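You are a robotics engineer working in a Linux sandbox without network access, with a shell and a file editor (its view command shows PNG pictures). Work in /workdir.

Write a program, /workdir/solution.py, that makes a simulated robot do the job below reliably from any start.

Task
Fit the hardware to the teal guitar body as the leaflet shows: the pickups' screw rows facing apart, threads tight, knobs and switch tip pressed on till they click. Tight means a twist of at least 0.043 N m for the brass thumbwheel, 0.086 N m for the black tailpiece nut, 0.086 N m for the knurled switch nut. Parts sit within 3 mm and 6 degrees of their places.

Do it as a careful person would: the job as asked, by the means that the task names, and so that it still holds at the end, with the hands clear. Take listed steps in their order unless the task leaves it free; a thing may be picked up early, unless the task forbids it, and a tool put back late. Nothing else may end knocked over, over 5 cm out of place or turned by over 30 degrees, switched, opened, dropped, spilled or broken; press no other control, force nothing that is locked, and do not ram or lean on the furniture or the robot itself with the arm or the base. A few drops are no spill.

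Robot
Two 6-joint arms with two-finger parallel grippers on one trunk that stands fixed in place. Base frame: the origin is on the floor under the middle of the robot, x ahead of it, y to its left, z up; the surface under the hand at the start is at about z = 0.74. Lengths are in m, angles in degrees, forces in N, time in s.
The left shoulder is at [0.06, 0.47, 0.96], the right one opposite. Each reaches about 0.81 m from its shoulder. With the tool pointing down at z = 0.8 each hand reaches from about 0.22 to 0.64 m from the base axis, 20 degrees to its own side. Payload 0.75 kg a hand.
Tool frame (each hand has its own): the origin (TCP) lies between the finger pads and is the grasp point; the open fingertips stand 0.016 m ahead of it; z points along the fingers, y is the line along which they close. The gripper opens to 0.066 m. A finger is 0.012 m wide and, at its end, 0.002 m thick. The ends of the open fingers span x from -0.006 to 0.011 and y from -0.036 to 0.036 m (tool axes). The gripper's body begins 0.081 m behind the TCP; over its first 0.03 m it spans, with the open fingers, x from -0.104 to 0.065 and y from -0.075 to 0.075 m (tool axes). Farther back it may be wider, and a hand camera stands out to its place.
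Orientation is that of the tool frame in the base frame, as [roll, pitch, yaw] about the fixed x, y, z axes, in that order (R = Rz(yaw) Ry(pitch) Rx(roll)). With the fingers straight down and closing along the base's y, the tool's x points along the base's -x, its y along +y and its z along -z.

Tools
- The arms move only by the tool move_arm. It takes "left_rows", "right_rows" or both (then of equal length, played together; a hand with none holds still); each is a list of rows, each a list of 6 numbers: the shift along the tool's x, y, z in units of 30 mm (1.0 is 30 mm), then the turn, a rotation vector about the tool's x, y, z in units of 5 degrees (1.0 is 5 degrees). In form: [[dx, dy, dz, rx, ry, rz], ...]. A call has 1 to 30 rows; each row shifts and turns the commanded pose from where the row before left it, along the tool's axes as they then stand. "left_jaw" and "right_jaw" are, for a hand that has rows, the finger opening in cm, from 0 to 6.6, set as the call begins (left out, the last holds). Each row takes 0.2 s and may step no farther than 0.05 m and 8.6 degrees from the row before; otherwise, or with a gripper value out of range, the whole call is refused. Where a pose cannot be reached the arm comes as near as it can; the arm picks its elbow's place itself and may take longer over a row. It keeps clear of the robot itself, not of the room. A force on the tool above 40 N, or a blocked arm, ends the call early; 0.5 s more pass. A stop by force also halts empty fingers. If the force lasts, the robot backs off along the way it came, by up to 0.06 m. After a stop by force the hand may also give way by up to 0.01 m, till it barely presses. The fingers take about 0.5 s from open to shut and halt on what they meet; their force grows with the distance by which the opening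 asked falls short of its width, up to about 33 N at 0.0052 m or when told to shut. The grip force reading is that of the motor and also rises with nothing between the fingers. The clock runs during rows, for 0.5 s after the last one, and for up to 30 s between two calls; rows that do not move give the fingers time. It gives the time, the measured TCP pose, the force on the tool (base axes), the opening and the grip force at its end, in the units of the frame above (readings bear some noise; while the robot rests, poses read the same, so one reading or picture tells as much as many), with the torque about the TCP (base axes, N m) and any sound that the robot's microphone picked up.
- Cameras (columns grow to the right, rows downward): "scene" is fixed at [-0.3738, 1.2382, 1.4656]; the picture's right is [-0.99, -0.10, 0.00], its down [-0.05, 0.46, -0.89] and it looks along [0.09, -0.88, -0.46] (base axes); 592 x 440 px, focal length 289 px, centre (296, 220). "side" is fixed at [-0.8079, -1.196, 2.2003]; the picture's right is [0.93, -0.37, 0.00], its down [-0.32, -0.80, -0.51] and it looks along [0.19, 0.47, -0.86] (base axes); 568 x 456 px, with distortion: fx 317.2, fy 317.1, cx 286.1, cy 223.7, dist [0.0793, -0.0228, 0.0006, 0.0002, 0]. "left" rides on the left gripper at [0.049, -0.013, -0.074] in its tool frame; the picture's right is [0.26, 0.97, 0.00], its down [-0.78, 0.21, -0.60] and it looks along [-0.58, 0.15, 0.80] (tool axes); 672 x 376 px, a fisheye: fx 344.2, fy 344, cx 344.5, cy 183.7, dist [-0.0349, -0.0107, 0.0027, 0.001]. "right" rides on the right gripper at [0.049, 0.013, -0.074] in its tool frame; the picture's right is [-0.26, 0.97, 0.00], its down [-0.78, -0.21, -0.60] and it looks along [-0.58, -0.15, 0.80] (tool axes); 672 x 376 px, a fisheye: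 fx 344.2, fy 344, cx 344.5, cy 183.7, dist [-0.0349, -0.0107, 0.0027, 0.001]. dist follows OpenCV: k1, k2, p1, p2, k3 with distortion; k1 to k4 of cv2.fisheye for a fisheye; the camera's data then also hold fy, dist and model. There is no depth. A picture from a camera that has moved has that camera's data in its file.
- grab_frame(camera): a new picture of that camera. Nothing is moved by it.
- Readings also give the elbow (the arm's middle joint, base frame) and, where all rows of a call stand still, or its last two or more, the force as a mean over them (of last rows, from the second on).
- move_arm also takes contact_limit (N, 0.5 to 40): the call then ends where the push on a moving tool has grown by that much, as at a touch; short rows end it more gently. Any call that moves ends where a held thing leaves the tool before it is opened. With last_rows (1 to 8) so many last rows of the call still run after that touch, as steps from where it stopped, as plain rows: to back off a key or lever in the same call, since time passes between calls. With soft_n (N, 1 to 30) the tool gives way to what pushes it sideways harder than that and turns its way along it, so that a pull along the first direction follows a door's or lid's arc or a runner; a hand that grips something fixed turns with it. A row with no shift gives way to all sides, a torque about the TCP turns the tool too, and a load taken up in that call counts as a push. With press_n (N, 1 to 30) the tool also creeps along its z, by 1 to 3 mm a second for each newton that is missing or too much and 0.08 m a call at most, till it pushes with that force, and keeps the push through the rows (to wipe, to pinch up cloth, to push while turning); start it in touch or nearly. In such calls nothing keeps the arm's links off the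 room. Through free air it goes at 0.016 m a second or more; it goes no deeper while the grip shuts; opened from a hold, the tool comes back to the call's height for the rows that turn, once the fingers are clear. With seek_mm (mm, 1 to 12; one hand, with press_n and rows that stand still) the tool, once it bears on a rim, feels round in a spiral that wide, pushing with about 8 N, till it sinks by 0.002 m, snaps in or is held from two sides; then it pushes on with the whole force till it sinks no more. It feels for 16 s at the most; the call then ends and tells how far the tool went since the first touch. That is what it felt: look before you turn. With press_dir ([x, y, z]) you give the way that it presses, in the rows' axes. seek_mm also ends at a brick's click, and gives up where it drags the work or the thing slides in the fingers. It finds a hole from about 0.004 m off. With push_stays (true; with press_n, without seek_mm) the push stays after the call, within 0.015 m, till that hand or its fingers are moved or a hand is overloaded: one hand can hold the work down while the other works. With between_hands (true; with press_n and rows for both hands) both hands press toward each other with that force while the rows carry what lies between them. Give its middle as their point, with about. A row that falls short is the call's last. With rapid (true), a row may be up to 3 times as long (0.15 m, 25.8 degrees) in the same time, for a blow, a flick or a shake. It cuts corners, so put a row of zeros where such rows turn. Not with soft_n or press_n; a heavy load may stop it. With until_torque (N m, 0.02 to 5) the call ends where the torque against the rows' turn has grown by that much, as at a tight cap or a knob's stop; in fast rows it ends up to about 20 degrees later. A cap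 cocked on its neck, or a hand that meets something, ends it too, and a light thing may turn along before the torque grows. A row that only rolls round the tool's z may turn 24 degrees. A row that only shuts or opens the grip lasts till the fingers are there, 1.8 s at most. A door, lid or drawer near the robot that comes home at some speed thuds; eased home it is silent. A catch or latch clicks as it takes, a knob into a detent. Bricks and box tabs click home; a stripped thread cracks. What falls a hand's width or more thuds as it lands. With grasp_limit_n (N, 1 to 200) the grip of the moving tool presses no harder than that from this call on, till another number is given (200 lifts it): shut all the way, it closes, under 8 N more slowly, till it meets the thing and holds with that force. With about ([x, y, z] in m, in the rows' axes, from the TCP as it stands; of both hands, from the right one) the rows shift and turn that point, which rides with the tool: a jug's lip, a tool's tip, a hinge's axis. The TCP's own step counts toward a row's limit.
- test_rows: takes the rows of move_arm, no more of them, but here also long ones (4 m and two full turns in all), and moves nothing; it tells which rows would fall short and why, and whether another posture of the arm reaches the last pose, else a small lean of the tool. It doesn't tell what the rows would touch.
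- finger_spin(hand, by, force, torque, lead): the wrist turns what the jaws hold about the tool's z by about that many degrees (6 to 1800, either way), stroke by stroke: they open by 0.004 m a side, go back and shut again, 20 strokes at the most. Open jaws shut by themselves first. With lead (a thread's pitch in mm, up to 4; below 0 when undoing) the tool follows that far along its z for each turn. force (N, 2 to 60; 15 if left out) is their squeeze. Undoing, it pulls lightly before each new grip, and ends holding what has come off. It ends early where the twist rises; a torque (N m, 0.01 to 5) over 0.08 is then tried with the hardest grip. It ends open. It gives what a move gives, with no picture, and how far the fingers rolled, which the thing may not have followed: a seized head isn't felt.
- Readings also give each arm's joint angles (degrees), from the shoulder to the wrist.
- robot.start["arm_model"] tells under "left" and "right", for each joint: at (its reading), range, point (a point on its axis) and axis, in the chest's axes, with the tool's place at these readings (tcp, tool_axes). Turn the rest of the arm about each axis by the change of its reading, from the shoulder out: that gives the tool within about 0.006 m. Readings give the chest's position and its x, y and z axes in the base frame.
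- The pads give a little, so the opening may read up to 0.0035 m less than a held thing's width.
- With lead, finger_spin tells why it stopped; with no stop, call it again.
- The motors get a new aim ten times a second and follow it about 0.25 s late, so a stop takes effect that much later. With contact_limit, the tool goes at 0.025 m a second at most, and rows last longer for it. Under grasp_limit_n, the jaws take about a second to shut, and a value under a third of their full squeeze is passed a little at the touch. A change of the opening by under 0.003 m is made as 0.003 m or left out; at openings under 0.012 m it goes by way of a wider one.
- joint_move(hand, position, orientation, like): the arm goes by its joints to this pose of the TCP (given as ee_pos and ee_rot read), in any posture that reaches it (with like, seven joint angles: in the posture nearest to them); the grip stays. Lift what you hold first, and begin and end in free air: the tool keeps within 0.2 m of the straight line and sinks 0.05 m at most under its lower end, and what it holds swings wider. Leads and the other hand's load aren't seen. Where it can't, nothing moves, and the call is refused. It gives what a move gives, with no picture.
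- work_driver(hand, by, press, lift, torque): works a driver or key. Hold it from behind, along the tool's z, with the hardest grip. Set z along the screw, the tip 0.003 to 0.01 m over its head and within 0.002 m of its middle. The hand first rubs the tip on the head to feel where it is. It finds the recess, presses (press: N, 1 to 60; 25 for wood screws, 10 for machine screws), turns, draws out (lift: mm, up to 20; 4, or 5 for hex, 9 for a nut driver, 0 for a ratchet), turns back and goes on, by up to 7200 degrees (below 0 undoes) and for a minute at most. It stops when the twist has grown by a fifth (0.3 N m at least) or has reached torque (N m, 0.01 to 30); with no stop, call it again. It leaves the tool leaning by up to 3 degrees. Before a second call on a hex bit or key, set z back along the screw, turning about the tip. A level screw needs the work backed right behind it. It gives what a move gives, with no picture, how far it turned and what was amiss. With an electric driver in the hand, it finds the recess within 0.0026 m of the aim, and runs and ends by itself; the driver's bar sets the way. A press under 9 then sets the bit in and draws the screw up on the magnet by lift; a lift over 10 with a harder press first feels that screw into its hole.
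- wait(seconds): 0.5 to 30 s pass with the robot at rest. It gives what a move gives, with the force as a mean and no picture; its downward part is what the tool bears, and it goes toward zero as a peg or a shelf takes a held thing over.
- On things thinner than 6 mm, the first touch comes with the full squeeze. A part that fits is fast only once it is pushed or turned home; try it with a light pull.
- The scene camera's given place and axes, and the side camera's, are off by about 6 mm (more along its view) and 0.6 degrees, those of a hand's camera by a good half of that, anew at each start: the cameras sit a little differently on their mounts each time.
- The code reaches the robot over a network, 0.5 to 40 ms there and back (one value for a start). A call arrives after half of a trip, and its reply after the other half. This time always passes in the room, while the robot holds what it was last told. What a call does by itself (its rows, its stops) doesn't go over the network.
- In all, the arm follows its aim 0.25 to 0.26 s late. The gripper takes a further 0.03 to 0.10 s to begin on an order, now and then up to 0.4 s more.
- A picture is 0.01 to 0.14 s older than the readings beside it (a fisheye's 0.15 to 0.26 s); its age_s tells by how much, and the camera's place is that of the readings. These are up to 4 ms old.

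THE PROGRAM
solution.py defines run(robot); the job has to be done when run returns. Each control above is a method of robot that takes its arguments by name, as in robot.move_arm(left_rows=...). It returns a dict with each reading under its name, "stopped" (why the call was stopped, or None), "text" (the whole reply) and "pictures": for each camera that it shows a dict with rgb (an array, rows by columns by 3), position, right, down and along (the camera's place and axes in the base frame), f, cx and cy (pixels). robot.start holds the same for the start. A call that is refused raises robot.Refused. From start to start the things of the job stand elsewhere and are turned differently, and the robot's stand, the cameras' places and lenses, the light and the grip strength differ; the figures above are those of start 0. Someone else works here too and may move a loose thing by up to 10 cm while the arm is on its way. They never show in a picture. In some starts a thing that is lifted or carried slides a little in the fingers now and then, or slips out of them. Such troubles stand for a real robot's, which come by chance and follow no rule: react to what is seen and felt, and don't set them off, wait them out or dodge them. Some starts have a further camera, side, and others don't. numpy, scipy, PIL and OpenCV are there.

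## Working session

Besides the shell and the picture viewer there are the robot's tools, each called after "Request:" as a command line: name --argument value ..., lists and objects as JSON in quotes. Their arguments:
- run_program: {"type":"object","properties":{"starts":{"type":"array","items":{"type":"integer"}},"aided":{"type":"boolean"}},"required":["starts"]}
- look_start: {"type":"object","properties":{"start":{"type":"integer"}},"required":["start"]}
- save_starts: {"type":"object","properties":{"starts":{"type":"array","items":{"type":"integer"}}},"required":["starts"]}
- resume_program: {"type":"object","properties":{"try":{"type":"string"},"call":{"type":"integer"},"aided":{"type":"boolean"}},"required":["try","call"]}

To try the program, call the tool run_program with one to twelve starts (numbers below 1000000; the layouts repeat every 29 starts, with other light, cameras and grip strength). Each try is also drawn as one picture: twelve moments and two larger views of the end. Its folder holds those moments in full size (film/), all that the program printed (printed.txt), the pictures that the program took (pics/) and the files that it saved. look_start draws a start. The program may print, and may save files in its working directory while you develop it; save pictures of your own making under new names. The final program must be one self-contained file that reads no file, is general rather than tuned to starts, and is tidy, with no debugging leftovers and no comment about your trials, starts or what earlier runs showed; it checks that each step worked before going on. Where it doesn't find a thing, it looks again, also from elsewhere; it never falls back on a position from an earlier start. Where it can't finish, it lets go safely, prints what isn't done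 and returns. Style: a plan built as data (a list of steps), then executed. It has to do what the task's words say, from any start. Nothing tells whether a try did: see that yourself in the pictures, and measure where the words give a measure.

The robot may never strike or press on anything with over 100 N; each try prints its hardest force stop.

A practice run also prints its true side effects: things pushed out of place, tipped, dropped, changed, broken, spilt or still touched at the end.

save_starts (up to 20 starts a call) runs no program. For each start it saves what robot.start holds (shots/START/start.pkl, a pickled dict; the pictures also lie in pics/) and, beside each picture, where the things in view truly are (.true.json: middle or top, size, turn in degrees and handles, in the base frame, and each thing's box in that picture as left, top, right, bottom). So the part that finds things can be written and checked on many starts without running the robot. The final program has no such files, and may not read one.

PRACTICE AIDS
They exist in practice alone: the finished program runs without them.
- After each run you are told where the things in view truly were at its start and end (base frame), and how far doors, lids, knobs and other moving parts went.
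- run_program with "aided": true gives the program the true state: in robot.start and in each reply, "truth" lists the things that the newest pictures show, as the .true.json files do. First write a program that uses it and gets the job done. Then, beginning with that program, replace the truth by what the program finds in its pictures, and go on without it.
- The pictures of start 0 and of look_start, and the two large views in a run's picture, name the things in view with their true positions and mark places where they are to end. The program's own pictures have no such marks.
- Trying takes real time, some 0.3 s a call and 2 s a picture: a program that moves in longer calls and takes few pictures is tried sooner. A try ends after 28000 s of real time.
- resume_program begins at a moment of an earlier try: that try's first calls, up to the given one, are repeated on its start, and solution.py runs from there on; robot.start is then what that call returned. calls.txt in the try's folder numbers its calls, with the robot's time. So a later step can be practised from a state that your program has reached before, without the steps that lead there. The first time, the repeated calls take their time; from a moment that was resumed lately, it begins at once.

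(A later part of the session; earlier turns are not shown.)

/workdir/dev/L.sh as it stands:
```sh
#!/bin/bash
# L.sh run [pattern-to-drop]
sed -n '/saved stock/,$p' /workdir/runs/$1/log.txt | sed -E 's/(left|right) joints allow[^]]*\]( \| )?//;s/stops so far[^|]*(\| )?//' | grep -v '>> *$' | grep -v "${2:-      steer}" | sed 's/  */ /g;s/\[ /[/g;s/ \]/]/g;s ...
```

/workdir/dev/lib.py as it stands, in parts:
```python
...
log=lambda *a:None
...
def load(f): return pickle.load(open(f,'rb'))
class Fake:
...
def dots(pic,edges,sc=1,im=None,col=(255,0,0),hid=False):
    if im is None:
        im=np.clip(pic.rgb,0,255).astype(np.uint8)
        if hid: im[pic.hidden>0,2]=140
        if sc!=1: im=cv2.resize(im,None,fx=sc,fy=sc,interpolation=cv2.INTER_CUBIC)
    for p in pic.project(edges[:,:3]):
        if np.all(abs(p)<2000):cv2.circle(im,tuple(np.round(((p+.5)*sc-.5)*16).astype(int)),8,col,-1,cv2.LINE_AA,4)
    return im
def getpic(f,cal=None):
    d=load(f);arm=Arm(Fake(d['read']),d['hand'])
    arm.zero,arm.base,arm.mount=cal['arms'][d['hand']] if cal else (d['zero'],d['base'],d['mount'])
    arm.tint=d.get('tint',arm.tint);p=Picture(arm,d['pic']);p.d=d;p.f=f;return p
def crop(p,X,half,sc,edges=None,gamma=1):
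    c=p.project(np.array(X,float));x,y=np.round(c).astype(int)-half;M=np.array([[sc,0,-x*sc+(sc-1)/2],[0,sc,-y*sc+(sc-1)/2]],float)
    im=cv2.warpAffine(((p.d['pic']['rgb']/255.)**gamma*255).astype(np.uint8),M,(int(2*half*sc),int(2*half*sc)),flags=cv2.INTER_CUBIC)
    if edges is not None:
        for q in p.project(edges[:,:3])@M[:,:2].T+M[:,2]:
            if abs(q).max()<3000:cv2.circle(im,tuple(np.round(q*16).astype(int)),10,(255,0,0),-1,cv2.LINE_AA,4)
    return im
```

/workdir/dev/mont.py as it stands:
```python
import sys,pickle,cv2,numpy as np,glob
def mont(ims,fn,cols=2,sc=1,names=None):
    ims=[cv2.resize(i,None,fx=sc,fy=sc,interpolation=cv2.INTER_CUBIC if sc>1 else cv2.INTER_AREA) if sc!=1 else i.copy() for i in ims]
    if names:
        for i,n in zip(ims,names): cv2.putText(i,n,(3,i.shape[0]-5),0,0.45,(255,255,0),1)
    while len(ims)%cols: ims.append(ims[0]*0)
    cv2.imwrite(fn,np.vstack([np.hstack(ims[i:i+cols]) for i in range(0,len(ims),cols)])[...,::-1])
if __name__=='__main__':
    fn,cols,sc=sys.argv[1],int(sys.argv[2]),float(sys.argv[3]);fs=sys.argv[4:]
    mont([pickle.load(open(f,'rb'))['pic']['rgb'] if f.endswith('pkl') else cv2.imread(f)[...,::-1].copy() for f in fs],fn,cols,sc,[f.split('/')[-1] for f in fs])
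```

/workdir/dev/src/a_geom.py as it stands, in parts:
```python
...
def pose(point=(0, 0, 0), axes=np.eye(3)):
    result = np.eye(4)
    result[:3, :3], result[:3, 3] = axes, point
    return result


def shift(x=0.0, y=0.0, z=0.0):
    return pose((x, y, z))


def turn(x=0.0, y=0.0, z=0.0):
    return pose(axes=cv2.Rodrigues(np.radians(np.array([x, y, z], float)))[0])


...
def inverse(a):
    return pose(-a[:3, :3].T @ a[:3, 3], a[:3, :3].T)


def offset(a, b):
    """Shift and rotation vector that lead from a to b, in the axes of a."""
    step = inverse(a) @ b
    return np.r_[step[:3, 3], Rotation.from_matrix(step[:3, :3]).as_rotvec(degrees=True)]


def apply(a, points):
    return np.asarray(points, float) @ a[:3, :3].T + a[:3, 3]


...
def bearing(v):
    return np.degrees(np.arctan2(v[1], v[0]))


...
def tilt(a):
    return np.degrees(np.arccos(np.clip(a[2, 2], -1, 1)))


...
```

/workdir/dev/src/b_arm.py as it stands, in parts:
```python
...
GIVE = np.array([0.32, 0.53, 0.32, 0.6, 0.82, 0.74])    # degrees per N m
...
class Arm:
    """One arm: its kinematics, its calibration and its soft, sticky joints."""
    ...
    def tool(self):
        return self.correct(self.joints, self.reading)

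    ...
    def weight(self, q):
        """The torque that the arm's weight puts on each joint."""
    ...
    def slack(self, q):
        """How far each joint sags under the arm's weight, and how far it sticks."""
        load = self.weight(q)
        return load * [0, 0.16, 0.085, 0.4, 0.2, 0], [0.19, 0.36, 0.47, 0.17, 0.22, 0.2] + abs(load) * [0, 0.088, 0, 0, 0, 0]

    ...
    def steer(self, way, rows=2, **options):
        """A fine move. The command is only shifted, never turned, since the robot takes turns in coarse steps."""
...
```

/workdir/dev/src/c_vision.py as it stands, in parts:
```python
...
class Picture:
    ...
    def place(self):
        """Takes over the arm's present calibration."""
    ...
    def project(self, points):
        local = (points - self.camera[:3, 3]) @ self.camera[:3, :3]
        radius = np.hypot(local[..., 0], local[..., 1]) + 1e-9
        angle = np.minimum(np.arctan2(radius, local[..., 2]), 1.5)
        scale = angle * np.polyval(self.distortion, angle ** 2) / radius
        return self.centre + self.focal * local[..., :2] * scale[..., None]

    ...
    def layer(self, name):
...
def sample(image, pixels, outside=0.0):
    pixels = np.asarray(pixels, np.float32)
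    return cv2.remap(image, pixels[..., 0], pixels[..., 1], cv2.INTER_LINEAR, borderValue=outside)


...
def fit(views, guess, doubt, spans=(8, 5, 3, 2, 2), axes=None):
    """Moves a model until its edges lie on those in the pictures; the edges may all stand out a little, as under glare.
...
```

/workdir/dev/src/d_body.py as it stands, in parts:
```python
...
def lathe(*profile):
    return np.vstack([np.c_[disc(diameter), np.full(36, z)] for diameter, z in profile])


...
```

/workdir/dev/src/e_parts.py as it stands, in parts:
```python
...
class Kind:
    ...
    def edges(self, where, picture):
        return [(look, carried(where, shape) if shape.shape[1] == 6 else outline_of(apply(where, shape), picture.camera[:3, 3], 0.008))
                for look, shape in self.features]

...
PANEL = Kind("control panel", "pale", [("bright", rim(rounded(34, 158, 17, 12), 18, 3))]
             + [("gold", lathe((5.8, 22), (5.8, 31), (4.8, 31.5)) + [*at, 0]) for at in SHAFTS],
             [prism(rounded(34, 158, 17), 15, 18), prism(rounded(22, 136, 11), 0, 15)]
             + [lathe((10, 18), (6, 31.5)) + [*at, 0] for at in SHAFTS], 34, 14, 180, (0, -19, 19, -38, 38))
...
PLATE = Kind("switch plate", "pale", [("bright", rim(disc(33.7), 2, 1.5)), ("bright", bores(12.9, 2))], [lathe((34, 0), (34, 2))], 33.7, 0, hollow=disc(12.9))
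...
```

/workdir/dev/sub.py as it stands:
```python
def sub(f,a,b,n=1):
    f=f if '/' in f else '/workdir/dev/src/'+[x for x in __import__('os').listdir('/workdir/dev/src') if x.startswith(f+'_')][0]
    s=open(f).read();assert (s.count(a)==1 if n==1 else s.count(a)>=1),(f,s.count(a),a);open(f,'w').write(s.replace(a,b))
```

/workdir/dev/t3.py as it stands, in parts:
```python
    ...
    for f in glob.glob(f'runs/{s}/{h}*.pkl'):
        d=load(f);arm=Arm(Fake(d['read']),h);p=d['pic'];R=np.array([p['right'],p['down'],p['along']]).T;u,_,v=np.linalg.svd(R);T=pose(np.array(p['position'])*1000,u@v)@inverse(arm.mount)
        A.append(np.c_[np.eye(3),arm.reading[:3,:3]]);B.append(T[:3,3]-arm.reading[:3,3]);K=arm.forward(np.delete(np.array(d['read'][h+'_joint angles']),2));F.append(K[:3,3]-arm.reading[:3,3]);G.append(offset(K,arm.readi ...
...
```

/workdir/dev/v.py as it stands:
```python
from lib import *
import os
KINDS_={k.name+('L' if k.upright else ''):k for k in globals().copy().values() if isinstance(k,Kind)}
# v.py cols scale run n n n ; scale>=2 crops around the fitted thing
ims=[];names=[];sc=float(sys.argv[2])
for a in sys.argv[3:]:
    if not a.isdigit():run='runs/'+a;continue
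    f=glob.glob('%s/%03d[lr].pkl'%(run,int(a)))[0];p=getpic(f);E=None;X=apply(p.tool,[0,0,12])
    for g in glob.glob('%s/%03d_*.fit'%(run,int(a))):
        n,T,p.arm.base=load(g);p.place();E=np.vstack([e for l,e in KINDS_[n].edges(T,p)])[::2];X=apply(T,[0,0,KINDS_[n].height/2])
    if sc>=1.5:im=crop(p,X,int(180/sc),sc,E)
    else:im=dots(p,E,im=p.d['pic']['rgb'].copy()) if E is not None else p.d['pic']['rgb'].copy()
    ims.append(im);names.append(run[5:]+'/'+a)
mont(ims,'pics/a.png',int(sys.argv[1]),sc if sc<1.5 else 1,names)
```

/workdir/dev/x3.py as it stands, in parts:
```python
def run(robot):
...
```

View /workdir/pics/a.png

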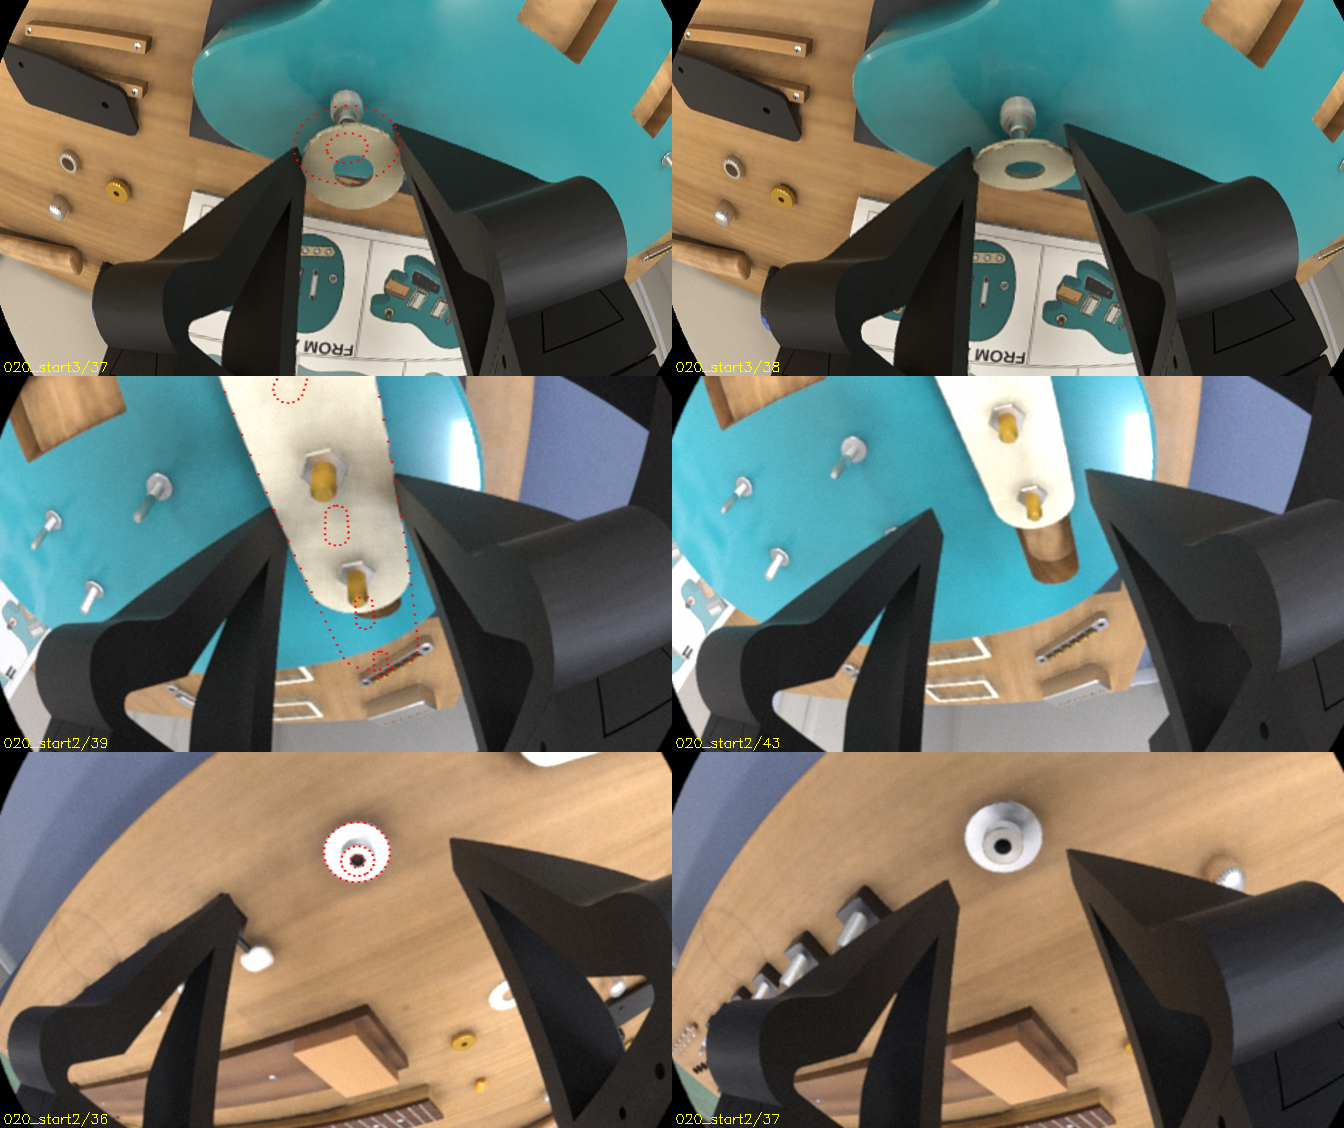

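```bash
cd /workdir; cat > dev/y1.py <<'E'
from lib import *
ims=[]
p=getpic('runs/020_start2/038r.pkl');n,T,p.arm.base=load('runs/020_start2/038_ins.fit');p.place();print(T[:3,3],bearing(T[:2,1]),[ (t['centre'],t['yaw']) for t in p.d['truth'] if 'panel' in t['name']])
ims.append(dots(p,np.vstack([e for l,e in PANEL.edges(T,p)]),im=p.d['pic']['rgb'].copy()))
p=getpic('runs/020_start2/039r.pkl');print([ (t['centre'],t['yaw'],t['tilt']) for t in p.d['truth'] if 'panel' in t['name']],p.tool[:3,3])
p=getpic('runs/020_start3/037r.pkl');print([ (t['centre'],t['yaw'],t['tilt']) for t in p.d['truth'] if 'plate' in t['name']],p.tool[:3,3],apply(p.tool,[3,0,15]))
n,T,p.arm.base=load('runs/020_start3/037_in .fit');p.place()
for dx in(-10,-5,0,5):
  for ry in(-30,-15,0,15,30):
    G=p.tool@shift(3+dx,0,15)@turn(y=ry)@inverse(p.tool@shift(3,0,15))@T
    f=fit([(p,p.hidden,PLATE.edges)],G,(5,.5,3,1,10,.1),(14,10,6,4,3,2),p.tool)
    if f.quality>.6:print(dx,ry,f.matched,f.seen,offset(p.tool@turn(y=180),f.pose)[:3],tilt(f.pose),(inverse(p.tool)@f.pose)[:3,2])
# jack from the side
best=[]
for f in glob.glob('runs/020_start*/0[12]*r.pkl')+glob.glob('runs/020_start*/04*r.pkl'):
    d=load(f)
    for t in d['truth'] or []:
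        if 'jack' in t['name']:
            X=np.array(t['centre'])*1000;w=np.array(d['pic']['position'])*1000-X;best.append((np.linalg.norm(w)*(1+1.5*abs(w[2])/np.linalg.norm(w)),f,X))
best.sort(key=lambda b:b[0]);C=[]
for _,f,X in best[:14]:
    p=getpic(f)
    q=p.project(X)
    if 30<q[0]<640 and 30<q[1]<350 and not p.hidden[int(q[1]),int(q[0])]:C.append(crop(p,X,37,4.5,gamma=1.6))
ims=[ims[0][:333,:666]]+[np.hstack(C[i:i+2]) for i in range(0,min(len(C)-1,6),2)]
mont(ims,'pics/a.png',2,1,['']*len(ims))
E
python3 dev/y1.py
```

```text
[ 301.67 -368.19  738.81] 88.90924145439617 [([0.288, -0.422, 0.756], -90.0)]
[([0.345, 0.009, 0.813], -84.0, 1)] [346.31  46.46 827.73]
[([0.548, -0.116, 0.816], -73.0, 5)] [ 542.6  -121.11  829.68] [ 541.79 -121.79  814.42]
-10 -30 65 80 [  2.29   0.37 -13.68] 6.014107976084757 [-0.03 -0.03 -1.  ]
-10 -15 67 81 [  2.25   0.38 -13.59] 5.7950203933065625 [-0.03 -0.03 -1.  ]
-10 0 66 81 [  2.09   0.39 -13.34] 5.341367081425926 [-0.04 -0.03 -1.  ]
-10 15 67 80 [  1.92   0.43 -13.03] 4.773599330493702 [-0.05 -0.03 -1.  ]
-5 -30 68 80 [  2.2    0.38 -13.54] 5.860098672534495 [-0.03 -0.03 -1.  ]
-5 -15 68 80 [  2.12   0.39 -13.4 ] 5.581391553434007 [-0.04 -0.03 -1.  ]
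-5 0 67 80 [  1.98   0.41 -13.17] 5.1663221312953 [-0.04 -0.03 -1.  ]
-5 15 68 81 [  1.98   0.42 -13.14] 4.998173439879995 [-0.04 -0.03 -1.  ]
0 -30 68 80 [  2.09   0.4  -13.36] 5.619080291712888 [-0.03 -0.03 -1.  ]
0 -15 67 80 [  2.02   0.41 -13.25] 5.425804785016918 [-0.04 -0.03 -1.  ]
0 15 61 81 [  2.13   0.41 -13.4 ] 5.209744294576888 [-0.04 -0.03 -1.  ]
```

View /workdir/pics/a.png

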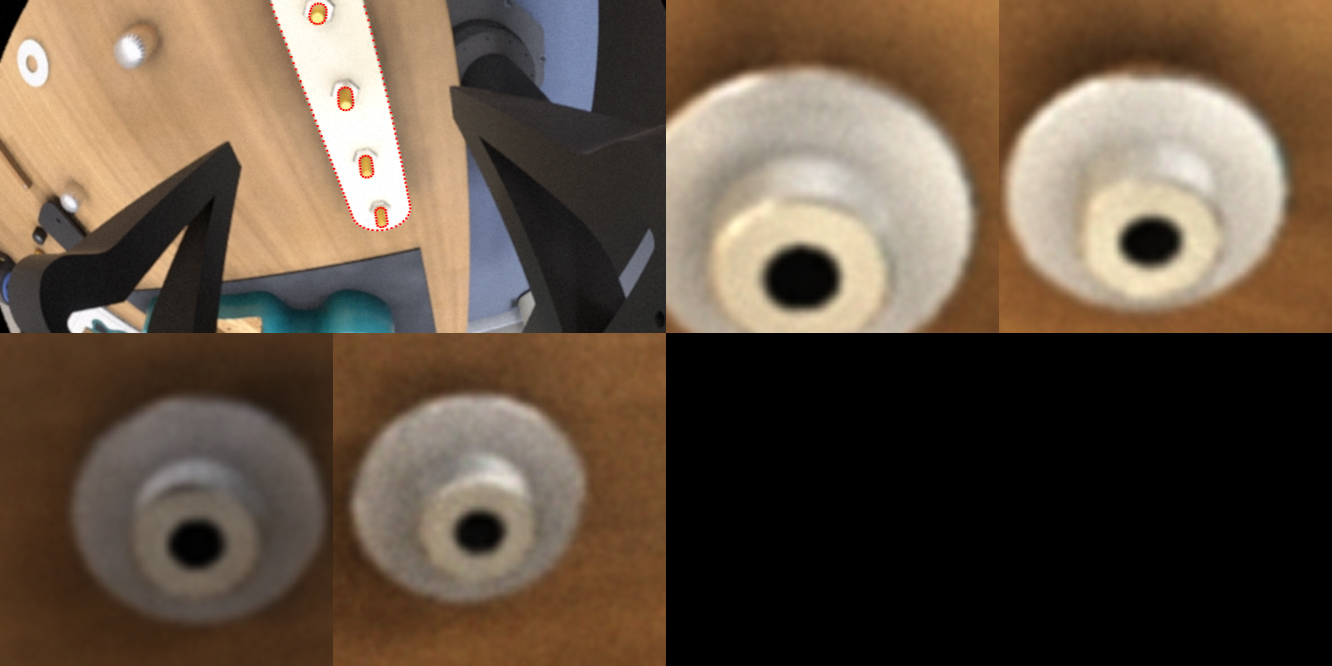

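```bash
cd /workdir; dev/L.sh 020_start4 XXX | sed -n '/strokes/,/saved 18/p'; sed -n '95,110p' runs/020_start4/calls.txt | cut -c1-200; python3 dev/v.py 4 3 020_start4 37 38 42 45 020_start5 38 41 44 46; ls runs/020_start4/film
```

```text
 strokes -150 150 lean 0
 steer [0.06 0.15 0.92]
 stroke 299 [-0.53 1.05 -1.86] 0.03 t178 #99 gap 16.9 ff 17 F [-14. -10. -0.] 
 steer [-0.24 -0.68 -0.37]
 stroke 598 [-0.72 0.29 -1.36] 0.04 t188 #102 gap 17.9 ff 19 F [-5. -3. 4.] 
 steer [-1.01 0.17 -1.64]
 steer [2.1 1.08 6.85]
 stroke 897 [6.38 -1.83 9.21] 0.02 t200 #106 gap 0.0 ff 12 F [-5. -3. 2.] 
TROUBLE the fingers lost the switch nut
 truth [([146.0, 96.0, 10.0], [6, 13], -48.0, 0)]
== saved 18 call 110
95 166.3 s move_arm
96 167.5 s move_arm
97 172.5 s move_arm
98 173.8 s move_arm
99 178.5 s move_arm
100 182.5 s move_arm
101 183.4 s move_arm
102 188.1 s move_arm
103 192.0 s move_arm
104 193.0 s move_arm
105 193.9 s move_arm
106 199.7 s move_arm
107 200.8 s move_arm
108 202.0 s move_arm
109 203.7 s move_arm
110 203.7 s grab_frame
00_0s.png
01_25s.png
02_47s.png
03_60s.png
04_82s.png
05_98s.png
06_142s.png
07_166s.png
08_200s.png
09_223s.png
10_263s.png
11_312s.png
```

View /workdir/pics/a.png

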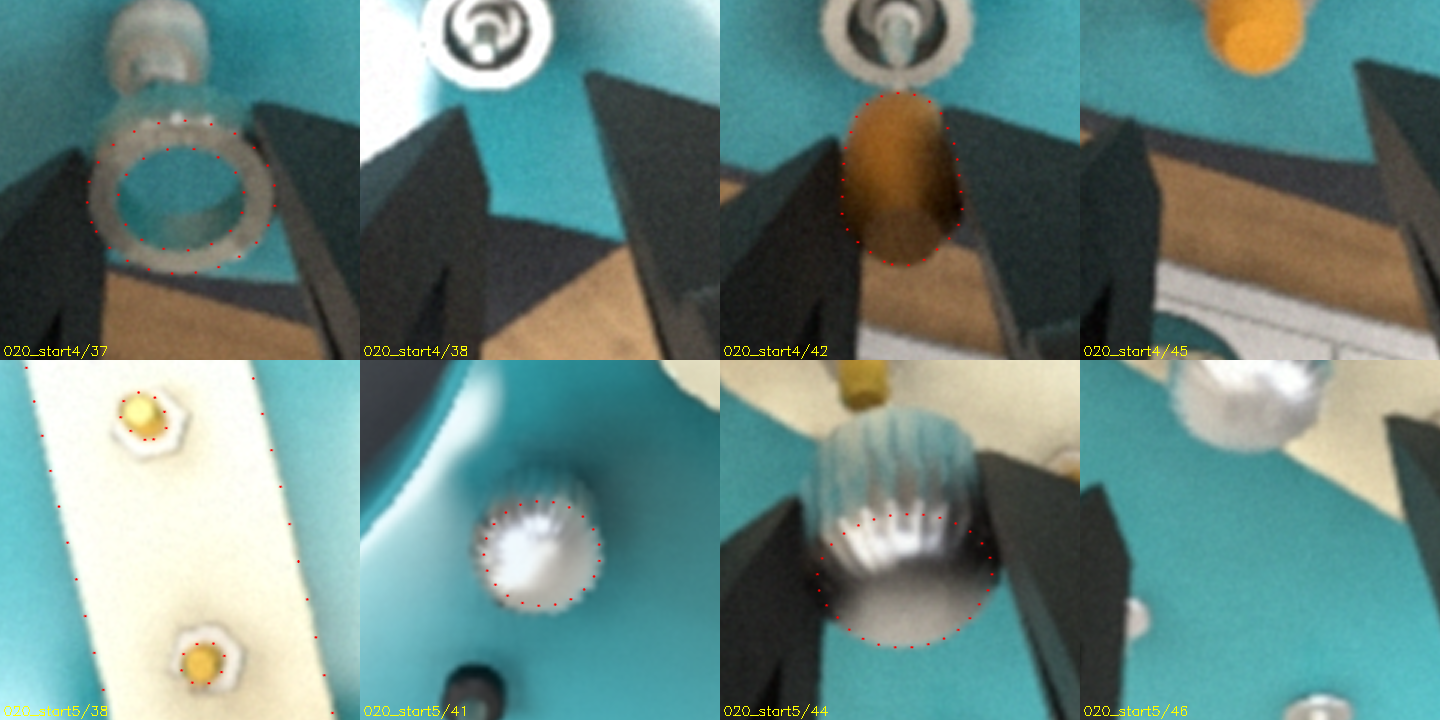

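```bash
cd /workdir; cat > dev/y2.py <<'E'
from lib import *
st=load('runs/010_start0/001l_cal.pkl')['read']
for run in('019_start0','019_start9','019_start27'):
  for name,seq in load(f'runs/{run}/steer.pkl'):
    a=Arm(Fake(st),name);Q=np.array([s['q'] for s in seq]);T=np.array([s['tq'] for s in seq])*GIVE;A=np.array([s['aim'] for s in seq]);d=np.diff(Q,axis=0);T1=T[1:]
    sag,stick=a.slack(Q[0]);o=[]
    for j in range(5):
        up=T1[d[:,j]>.06,j];dn=T1[d[:,j]<-.06,j]
        f=lambda v:'%5.2f±%.2f(%d)'%(v.mean(),v.std(),len(v)) if len(v) else '      -      '
        o.append('%s %s r[%5.2f %5.2f] m%.2f'%(f(up),f(dn),T[:,j].min(),T[:,j].max(),stick[j]))
    print(run[4:],name[0],Q[0].round()[1:3],'load %.1f'%a.weight(Q[0])[1]);print('    '+'\n    '.join(o[j] for j in(0,1,2,4)))
E
python3 dev/y2.py
```

```text
start0 r [61. 34.] load 11.2
     0.04±0.07(4) -0.07±0.00(2) r[-0.25  0.19] m0.19
     1.09±0.31(9)  0.46±0.25(3) r[-0.34  1.53] m1.35
     0.19±0.08(6)  0.02±0.16(10) r[-0.28  0.48] m0.47
     0.10±0.18(10) -0.12±0.15(6) r[-0.25  0.24] m0.22
start0 r [44. 67.] load 10.0
     0.11±0.00(1) -0.15±0.11(3) r[-0.33  0.21] m0.19
     1.41±0.23(4)       -       r[-0.43  1.69] m1.24
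     0.44±0.12(7) -0.45±0.09(10) r[-0.57  0.58] m0.47
     0.22±0.03(10) -0.21±0.04(6) r[-0.25  0.26] m0.22
start0 l [55. 46.] load 10.9
     0.13±0.04(6) -0.13±0.08(6) r[-0.20  0.21] m0.19
     0.09±0.58(3)  0.07±0.21(4) r[-0.86  1.26] m1.32
     0.20±0.31(9) -0.41±0.08(9) r[-0.57  0.48] m0.47
     0.24±0.15(12) -0.23±0.11(6) r[-0.32  0.33] m0.22
start0 l [35. 82.] load 9.1
     0.07±0.08(6) -0.13±0.09(7) r[-0.26  0.16] m0.19
     1.25±0.23(4)       -       r[-0.45  1.52] m1.16
     0.50±0.06(7) -0.52±0.10(8) r[-0.61  0.58] m0.47
     0.25±0.15(7) -0.32±0.01(6) r[-0.34  0.34] m0.22
start0 r [59. 39.] load 11.4
     0.13±0.08(4) -0.11±0.03(4) r[-0.31  0.22] m0.19
     1.03±0.42(4)  0.32±0.00(1) r[ 0.19  1.71] m1.36
     0.31±0.13(8) -0.19±0.12(7) r[-0.33  0.47] m0.47
     0.17±0.14(10) -0.17±0.12(8) r[-0.28  0.24] m0.22
start9 r [60. 35.] load 11.2
     0.02±0.08(4) -0.04±0.07(4) r[-0.33  0.14] m0.19
          -       -0.69±0.77(8) r[-1.74  0.86] m1.34
     0.01±0.19(10) -0.35±0.06(8) r[-0.41  0.20] m0.47
     0.30±0.05(7) -0.27±0.09(10) r[-0.35  0.35] m0.22
start9 r [44. 67.] load 10.0
     0.07±0.09(5) -0.02±0.13(4) r[-0.17  0.31] m0.19
     1.36±0.13(3)       -       r[-1.11  1.54] m1.24
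     0.44±0.05(7) -0.30±0.30(12) r[-0.51  0.52] m0.47
     0.32±0.02(7) -0.29±0.03(6) r[-0.34  0.34] m0.22
start9 l [54. 47.] load 10.8
     0.09±0.06(5) -0.08±0.10(6) r[-0.22  0.22] m0.19
     1.34±0.11(4)  0.42±0.00(1) r[-0.49  1.69] m1.31
     0.25±0.20(10) -0.34±0.09(7) r[-0.45  0.45] m0.47
     0.23±0.14(7) -0.19±0.12(4) r[-0.33  0.31] m0.22
start9 l [35. 83.] load 9.1
     0.14±0.05(4) -0.13±0.08(3) r[-0.22  0.20] m0.19
     1.09±0.23(4)       -       r[-0.45  1.45] m1.16
     0.52±0.04(5) -0.52±0.14(13) r[-0.67  0.58] m0.47
     0.23±0.19(9) -0.21±0.20(6) r[-0.33  0.32] m0.22
start9 r [59. 39.] load 11.4
     0.16±0.06(4) -0.11±0.11(3) r[-0.21  0.26] m0.19
     1.28±0.35(8)  0.56±0.49(2) r[ 0.06  1.65] m1.36
     0.34±0.06(9) -0.18±0.05(10) r[-0.28  0.45] m0.47
     0.29±0.02(8) -0.28±0.13(10) r[-0.35  0.32] m0.22
start27 r [61. 34.] load 11.2
     0.07±0.07(4) -0.03±0.04(4) r[-0.18  0.18] m0.19
     0.66±0.58(11)  1.29±0.49(8) r[-0.41  1.87] m1.35
     0.18±0.18(8)  0.05±0.17(12) r[-0.14  0.46] m0.47
     0.15±0.16(12) -0.13±0.17(10) r[-0.25  0.26] m0.22
start27 r [44. 67.] load 10.0
     0.06±0.08(6) -0.11±0.07(4) r[-0.18  0.18] m0.19
     1.12±0.73(3)       -       r[-0.62  1.88] m1.24
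     0.40±0.19(7) -0.39±0.31(9) r[-0.61  0.60] m0.47
     0.24±0.03(11) -0.17±0.12(9) r[-0.27  0.27] m0.22
start27 l [55. 46.] load 10.9
     0.11±0.05(3) -0.09±0.05(5) r[-0.17  0.22] m0.19
     1.31±0.24(4)       -       r[-0.51  1.73] m1.32
     0.40±0.07(8) -0.31±0.22(11) r[-0.47  0.61] m0.47
     0.18±0.10(12) -0.19±0.08(9) r[-0.27  0.25] m0.22
start27 l [35. 82.] load 9.1
     0.07±0.10(5) -0.04±0.06(7) r[-0.13  0.15] m0.19
     1.40±0.11(2)       -       r[-0.23  1.51] m1.16
     0.57±0.03(7) -0.53±0.18(12) r[-0.64  0.62] m0.47
     0.22±0.04(8) -0.24±0.01(6) r[-0.26  0.27] m0.22
start27 r [59. 38.] load 11.4
     0.13±0.18(3) -0.05±0.06(4) r[-0.19  0.37] m0.19
     0.82±0.50(7)  1.03±0.37(4) r[-0.24  2.07] m1.36
     0.27±0.22(10) -0.22±0.10(10) r[-0.35  0.45] m0.47
     0.19±0.09(12) -0.24±0.02(8) r[-0.28  0.25] m0.22
```

```bash
cd /workdir; PYTHONPATH=dev python3 - <<'E'
from sub import sub
sub('c','''    fall = -ndimage.gaussian_filter1d(sample(picture.layer(look), grid), 2.0, axis=1, order=1) * 6.5
''','''    if look == "any":
        fall = np.linalg.norm(ndimage.gaussian_filter1d(np.log(sample(picture.rgb, grid) + 20), 2.0, axis=1, order=1), axis=2) * 9
    else:
        fall = -ndimage.gaussian_filter1d(sample(picture.layer(look), grid), 2.0, axis=1, order=1) * 6.5
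''')
E
cat > dev/y3.py <<'E'
from lib import *
K2=Kind('knob','pale',[('any',lathe((19,0),(19,14),(17,16.3),(12,18.2),(3,19)))],[],19,5)
ims=[]
for run,n in[('020_start2',44),('020_start2',47),('020_start5',39),('020_start5',43),('020_start5',41),('020_start2',45),('020_start2',48),('020_start5',40),('020_start5',44)]:
    p=getpic(glob.glob('runs/%s/%03d[lr].pkl'%(run,n))[0]);g=glob.glob('runs/%s/%03d_*.fit'%(run,n))[0];_,T,p.arm.base=load(g);p.place()
    hand='in ' in g
    f=fit([(p,p.hidden,K2.edges)],T,(1.5,.3,.6,.3,.4,.1) if hand else (2,2,1,.3,.3,.1),(5,3,2,2),p.tool if hand else np.eye(4))
    print(run,n,hand,f.matched,f.seen,(f.pose[:3,3]-T[:3,3])@p.tool[:3,:3])
    ims.append(crop(p,apply(T,[0,0,10]),60 if hand else 36,3 if hand else 5,K2.edges(f.pose,p)[0][1]))
mont(ims,'pics/a.png',4,1,['']*9)
E
python3 dev/y3.py
```

```text
020_start2 44 False 39 57 [ 0.95 -0.29  0.37]
020_start2 47 False 32 57 [ 0.52 -0.16  0.51]
020_start5 39 False 40 53 [0.35 0.32 1.05]
020_start5 43 False 35 55 [-0.33  0.47  0.77]
020_start5 41 False 29 54 [-1.37  0.08  1.49]
020_start2 45 True 55 57 [ 0.88 -0.05  0.14]
020_start2 48 True 54 56 [ 0.99 -0.21  0.1 ]
020_start5 40 True 44 50 [ 0.4  -0.19  0.71]
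020_start5 44 True 39 54 [-0.1  -0.32  0.55]
```

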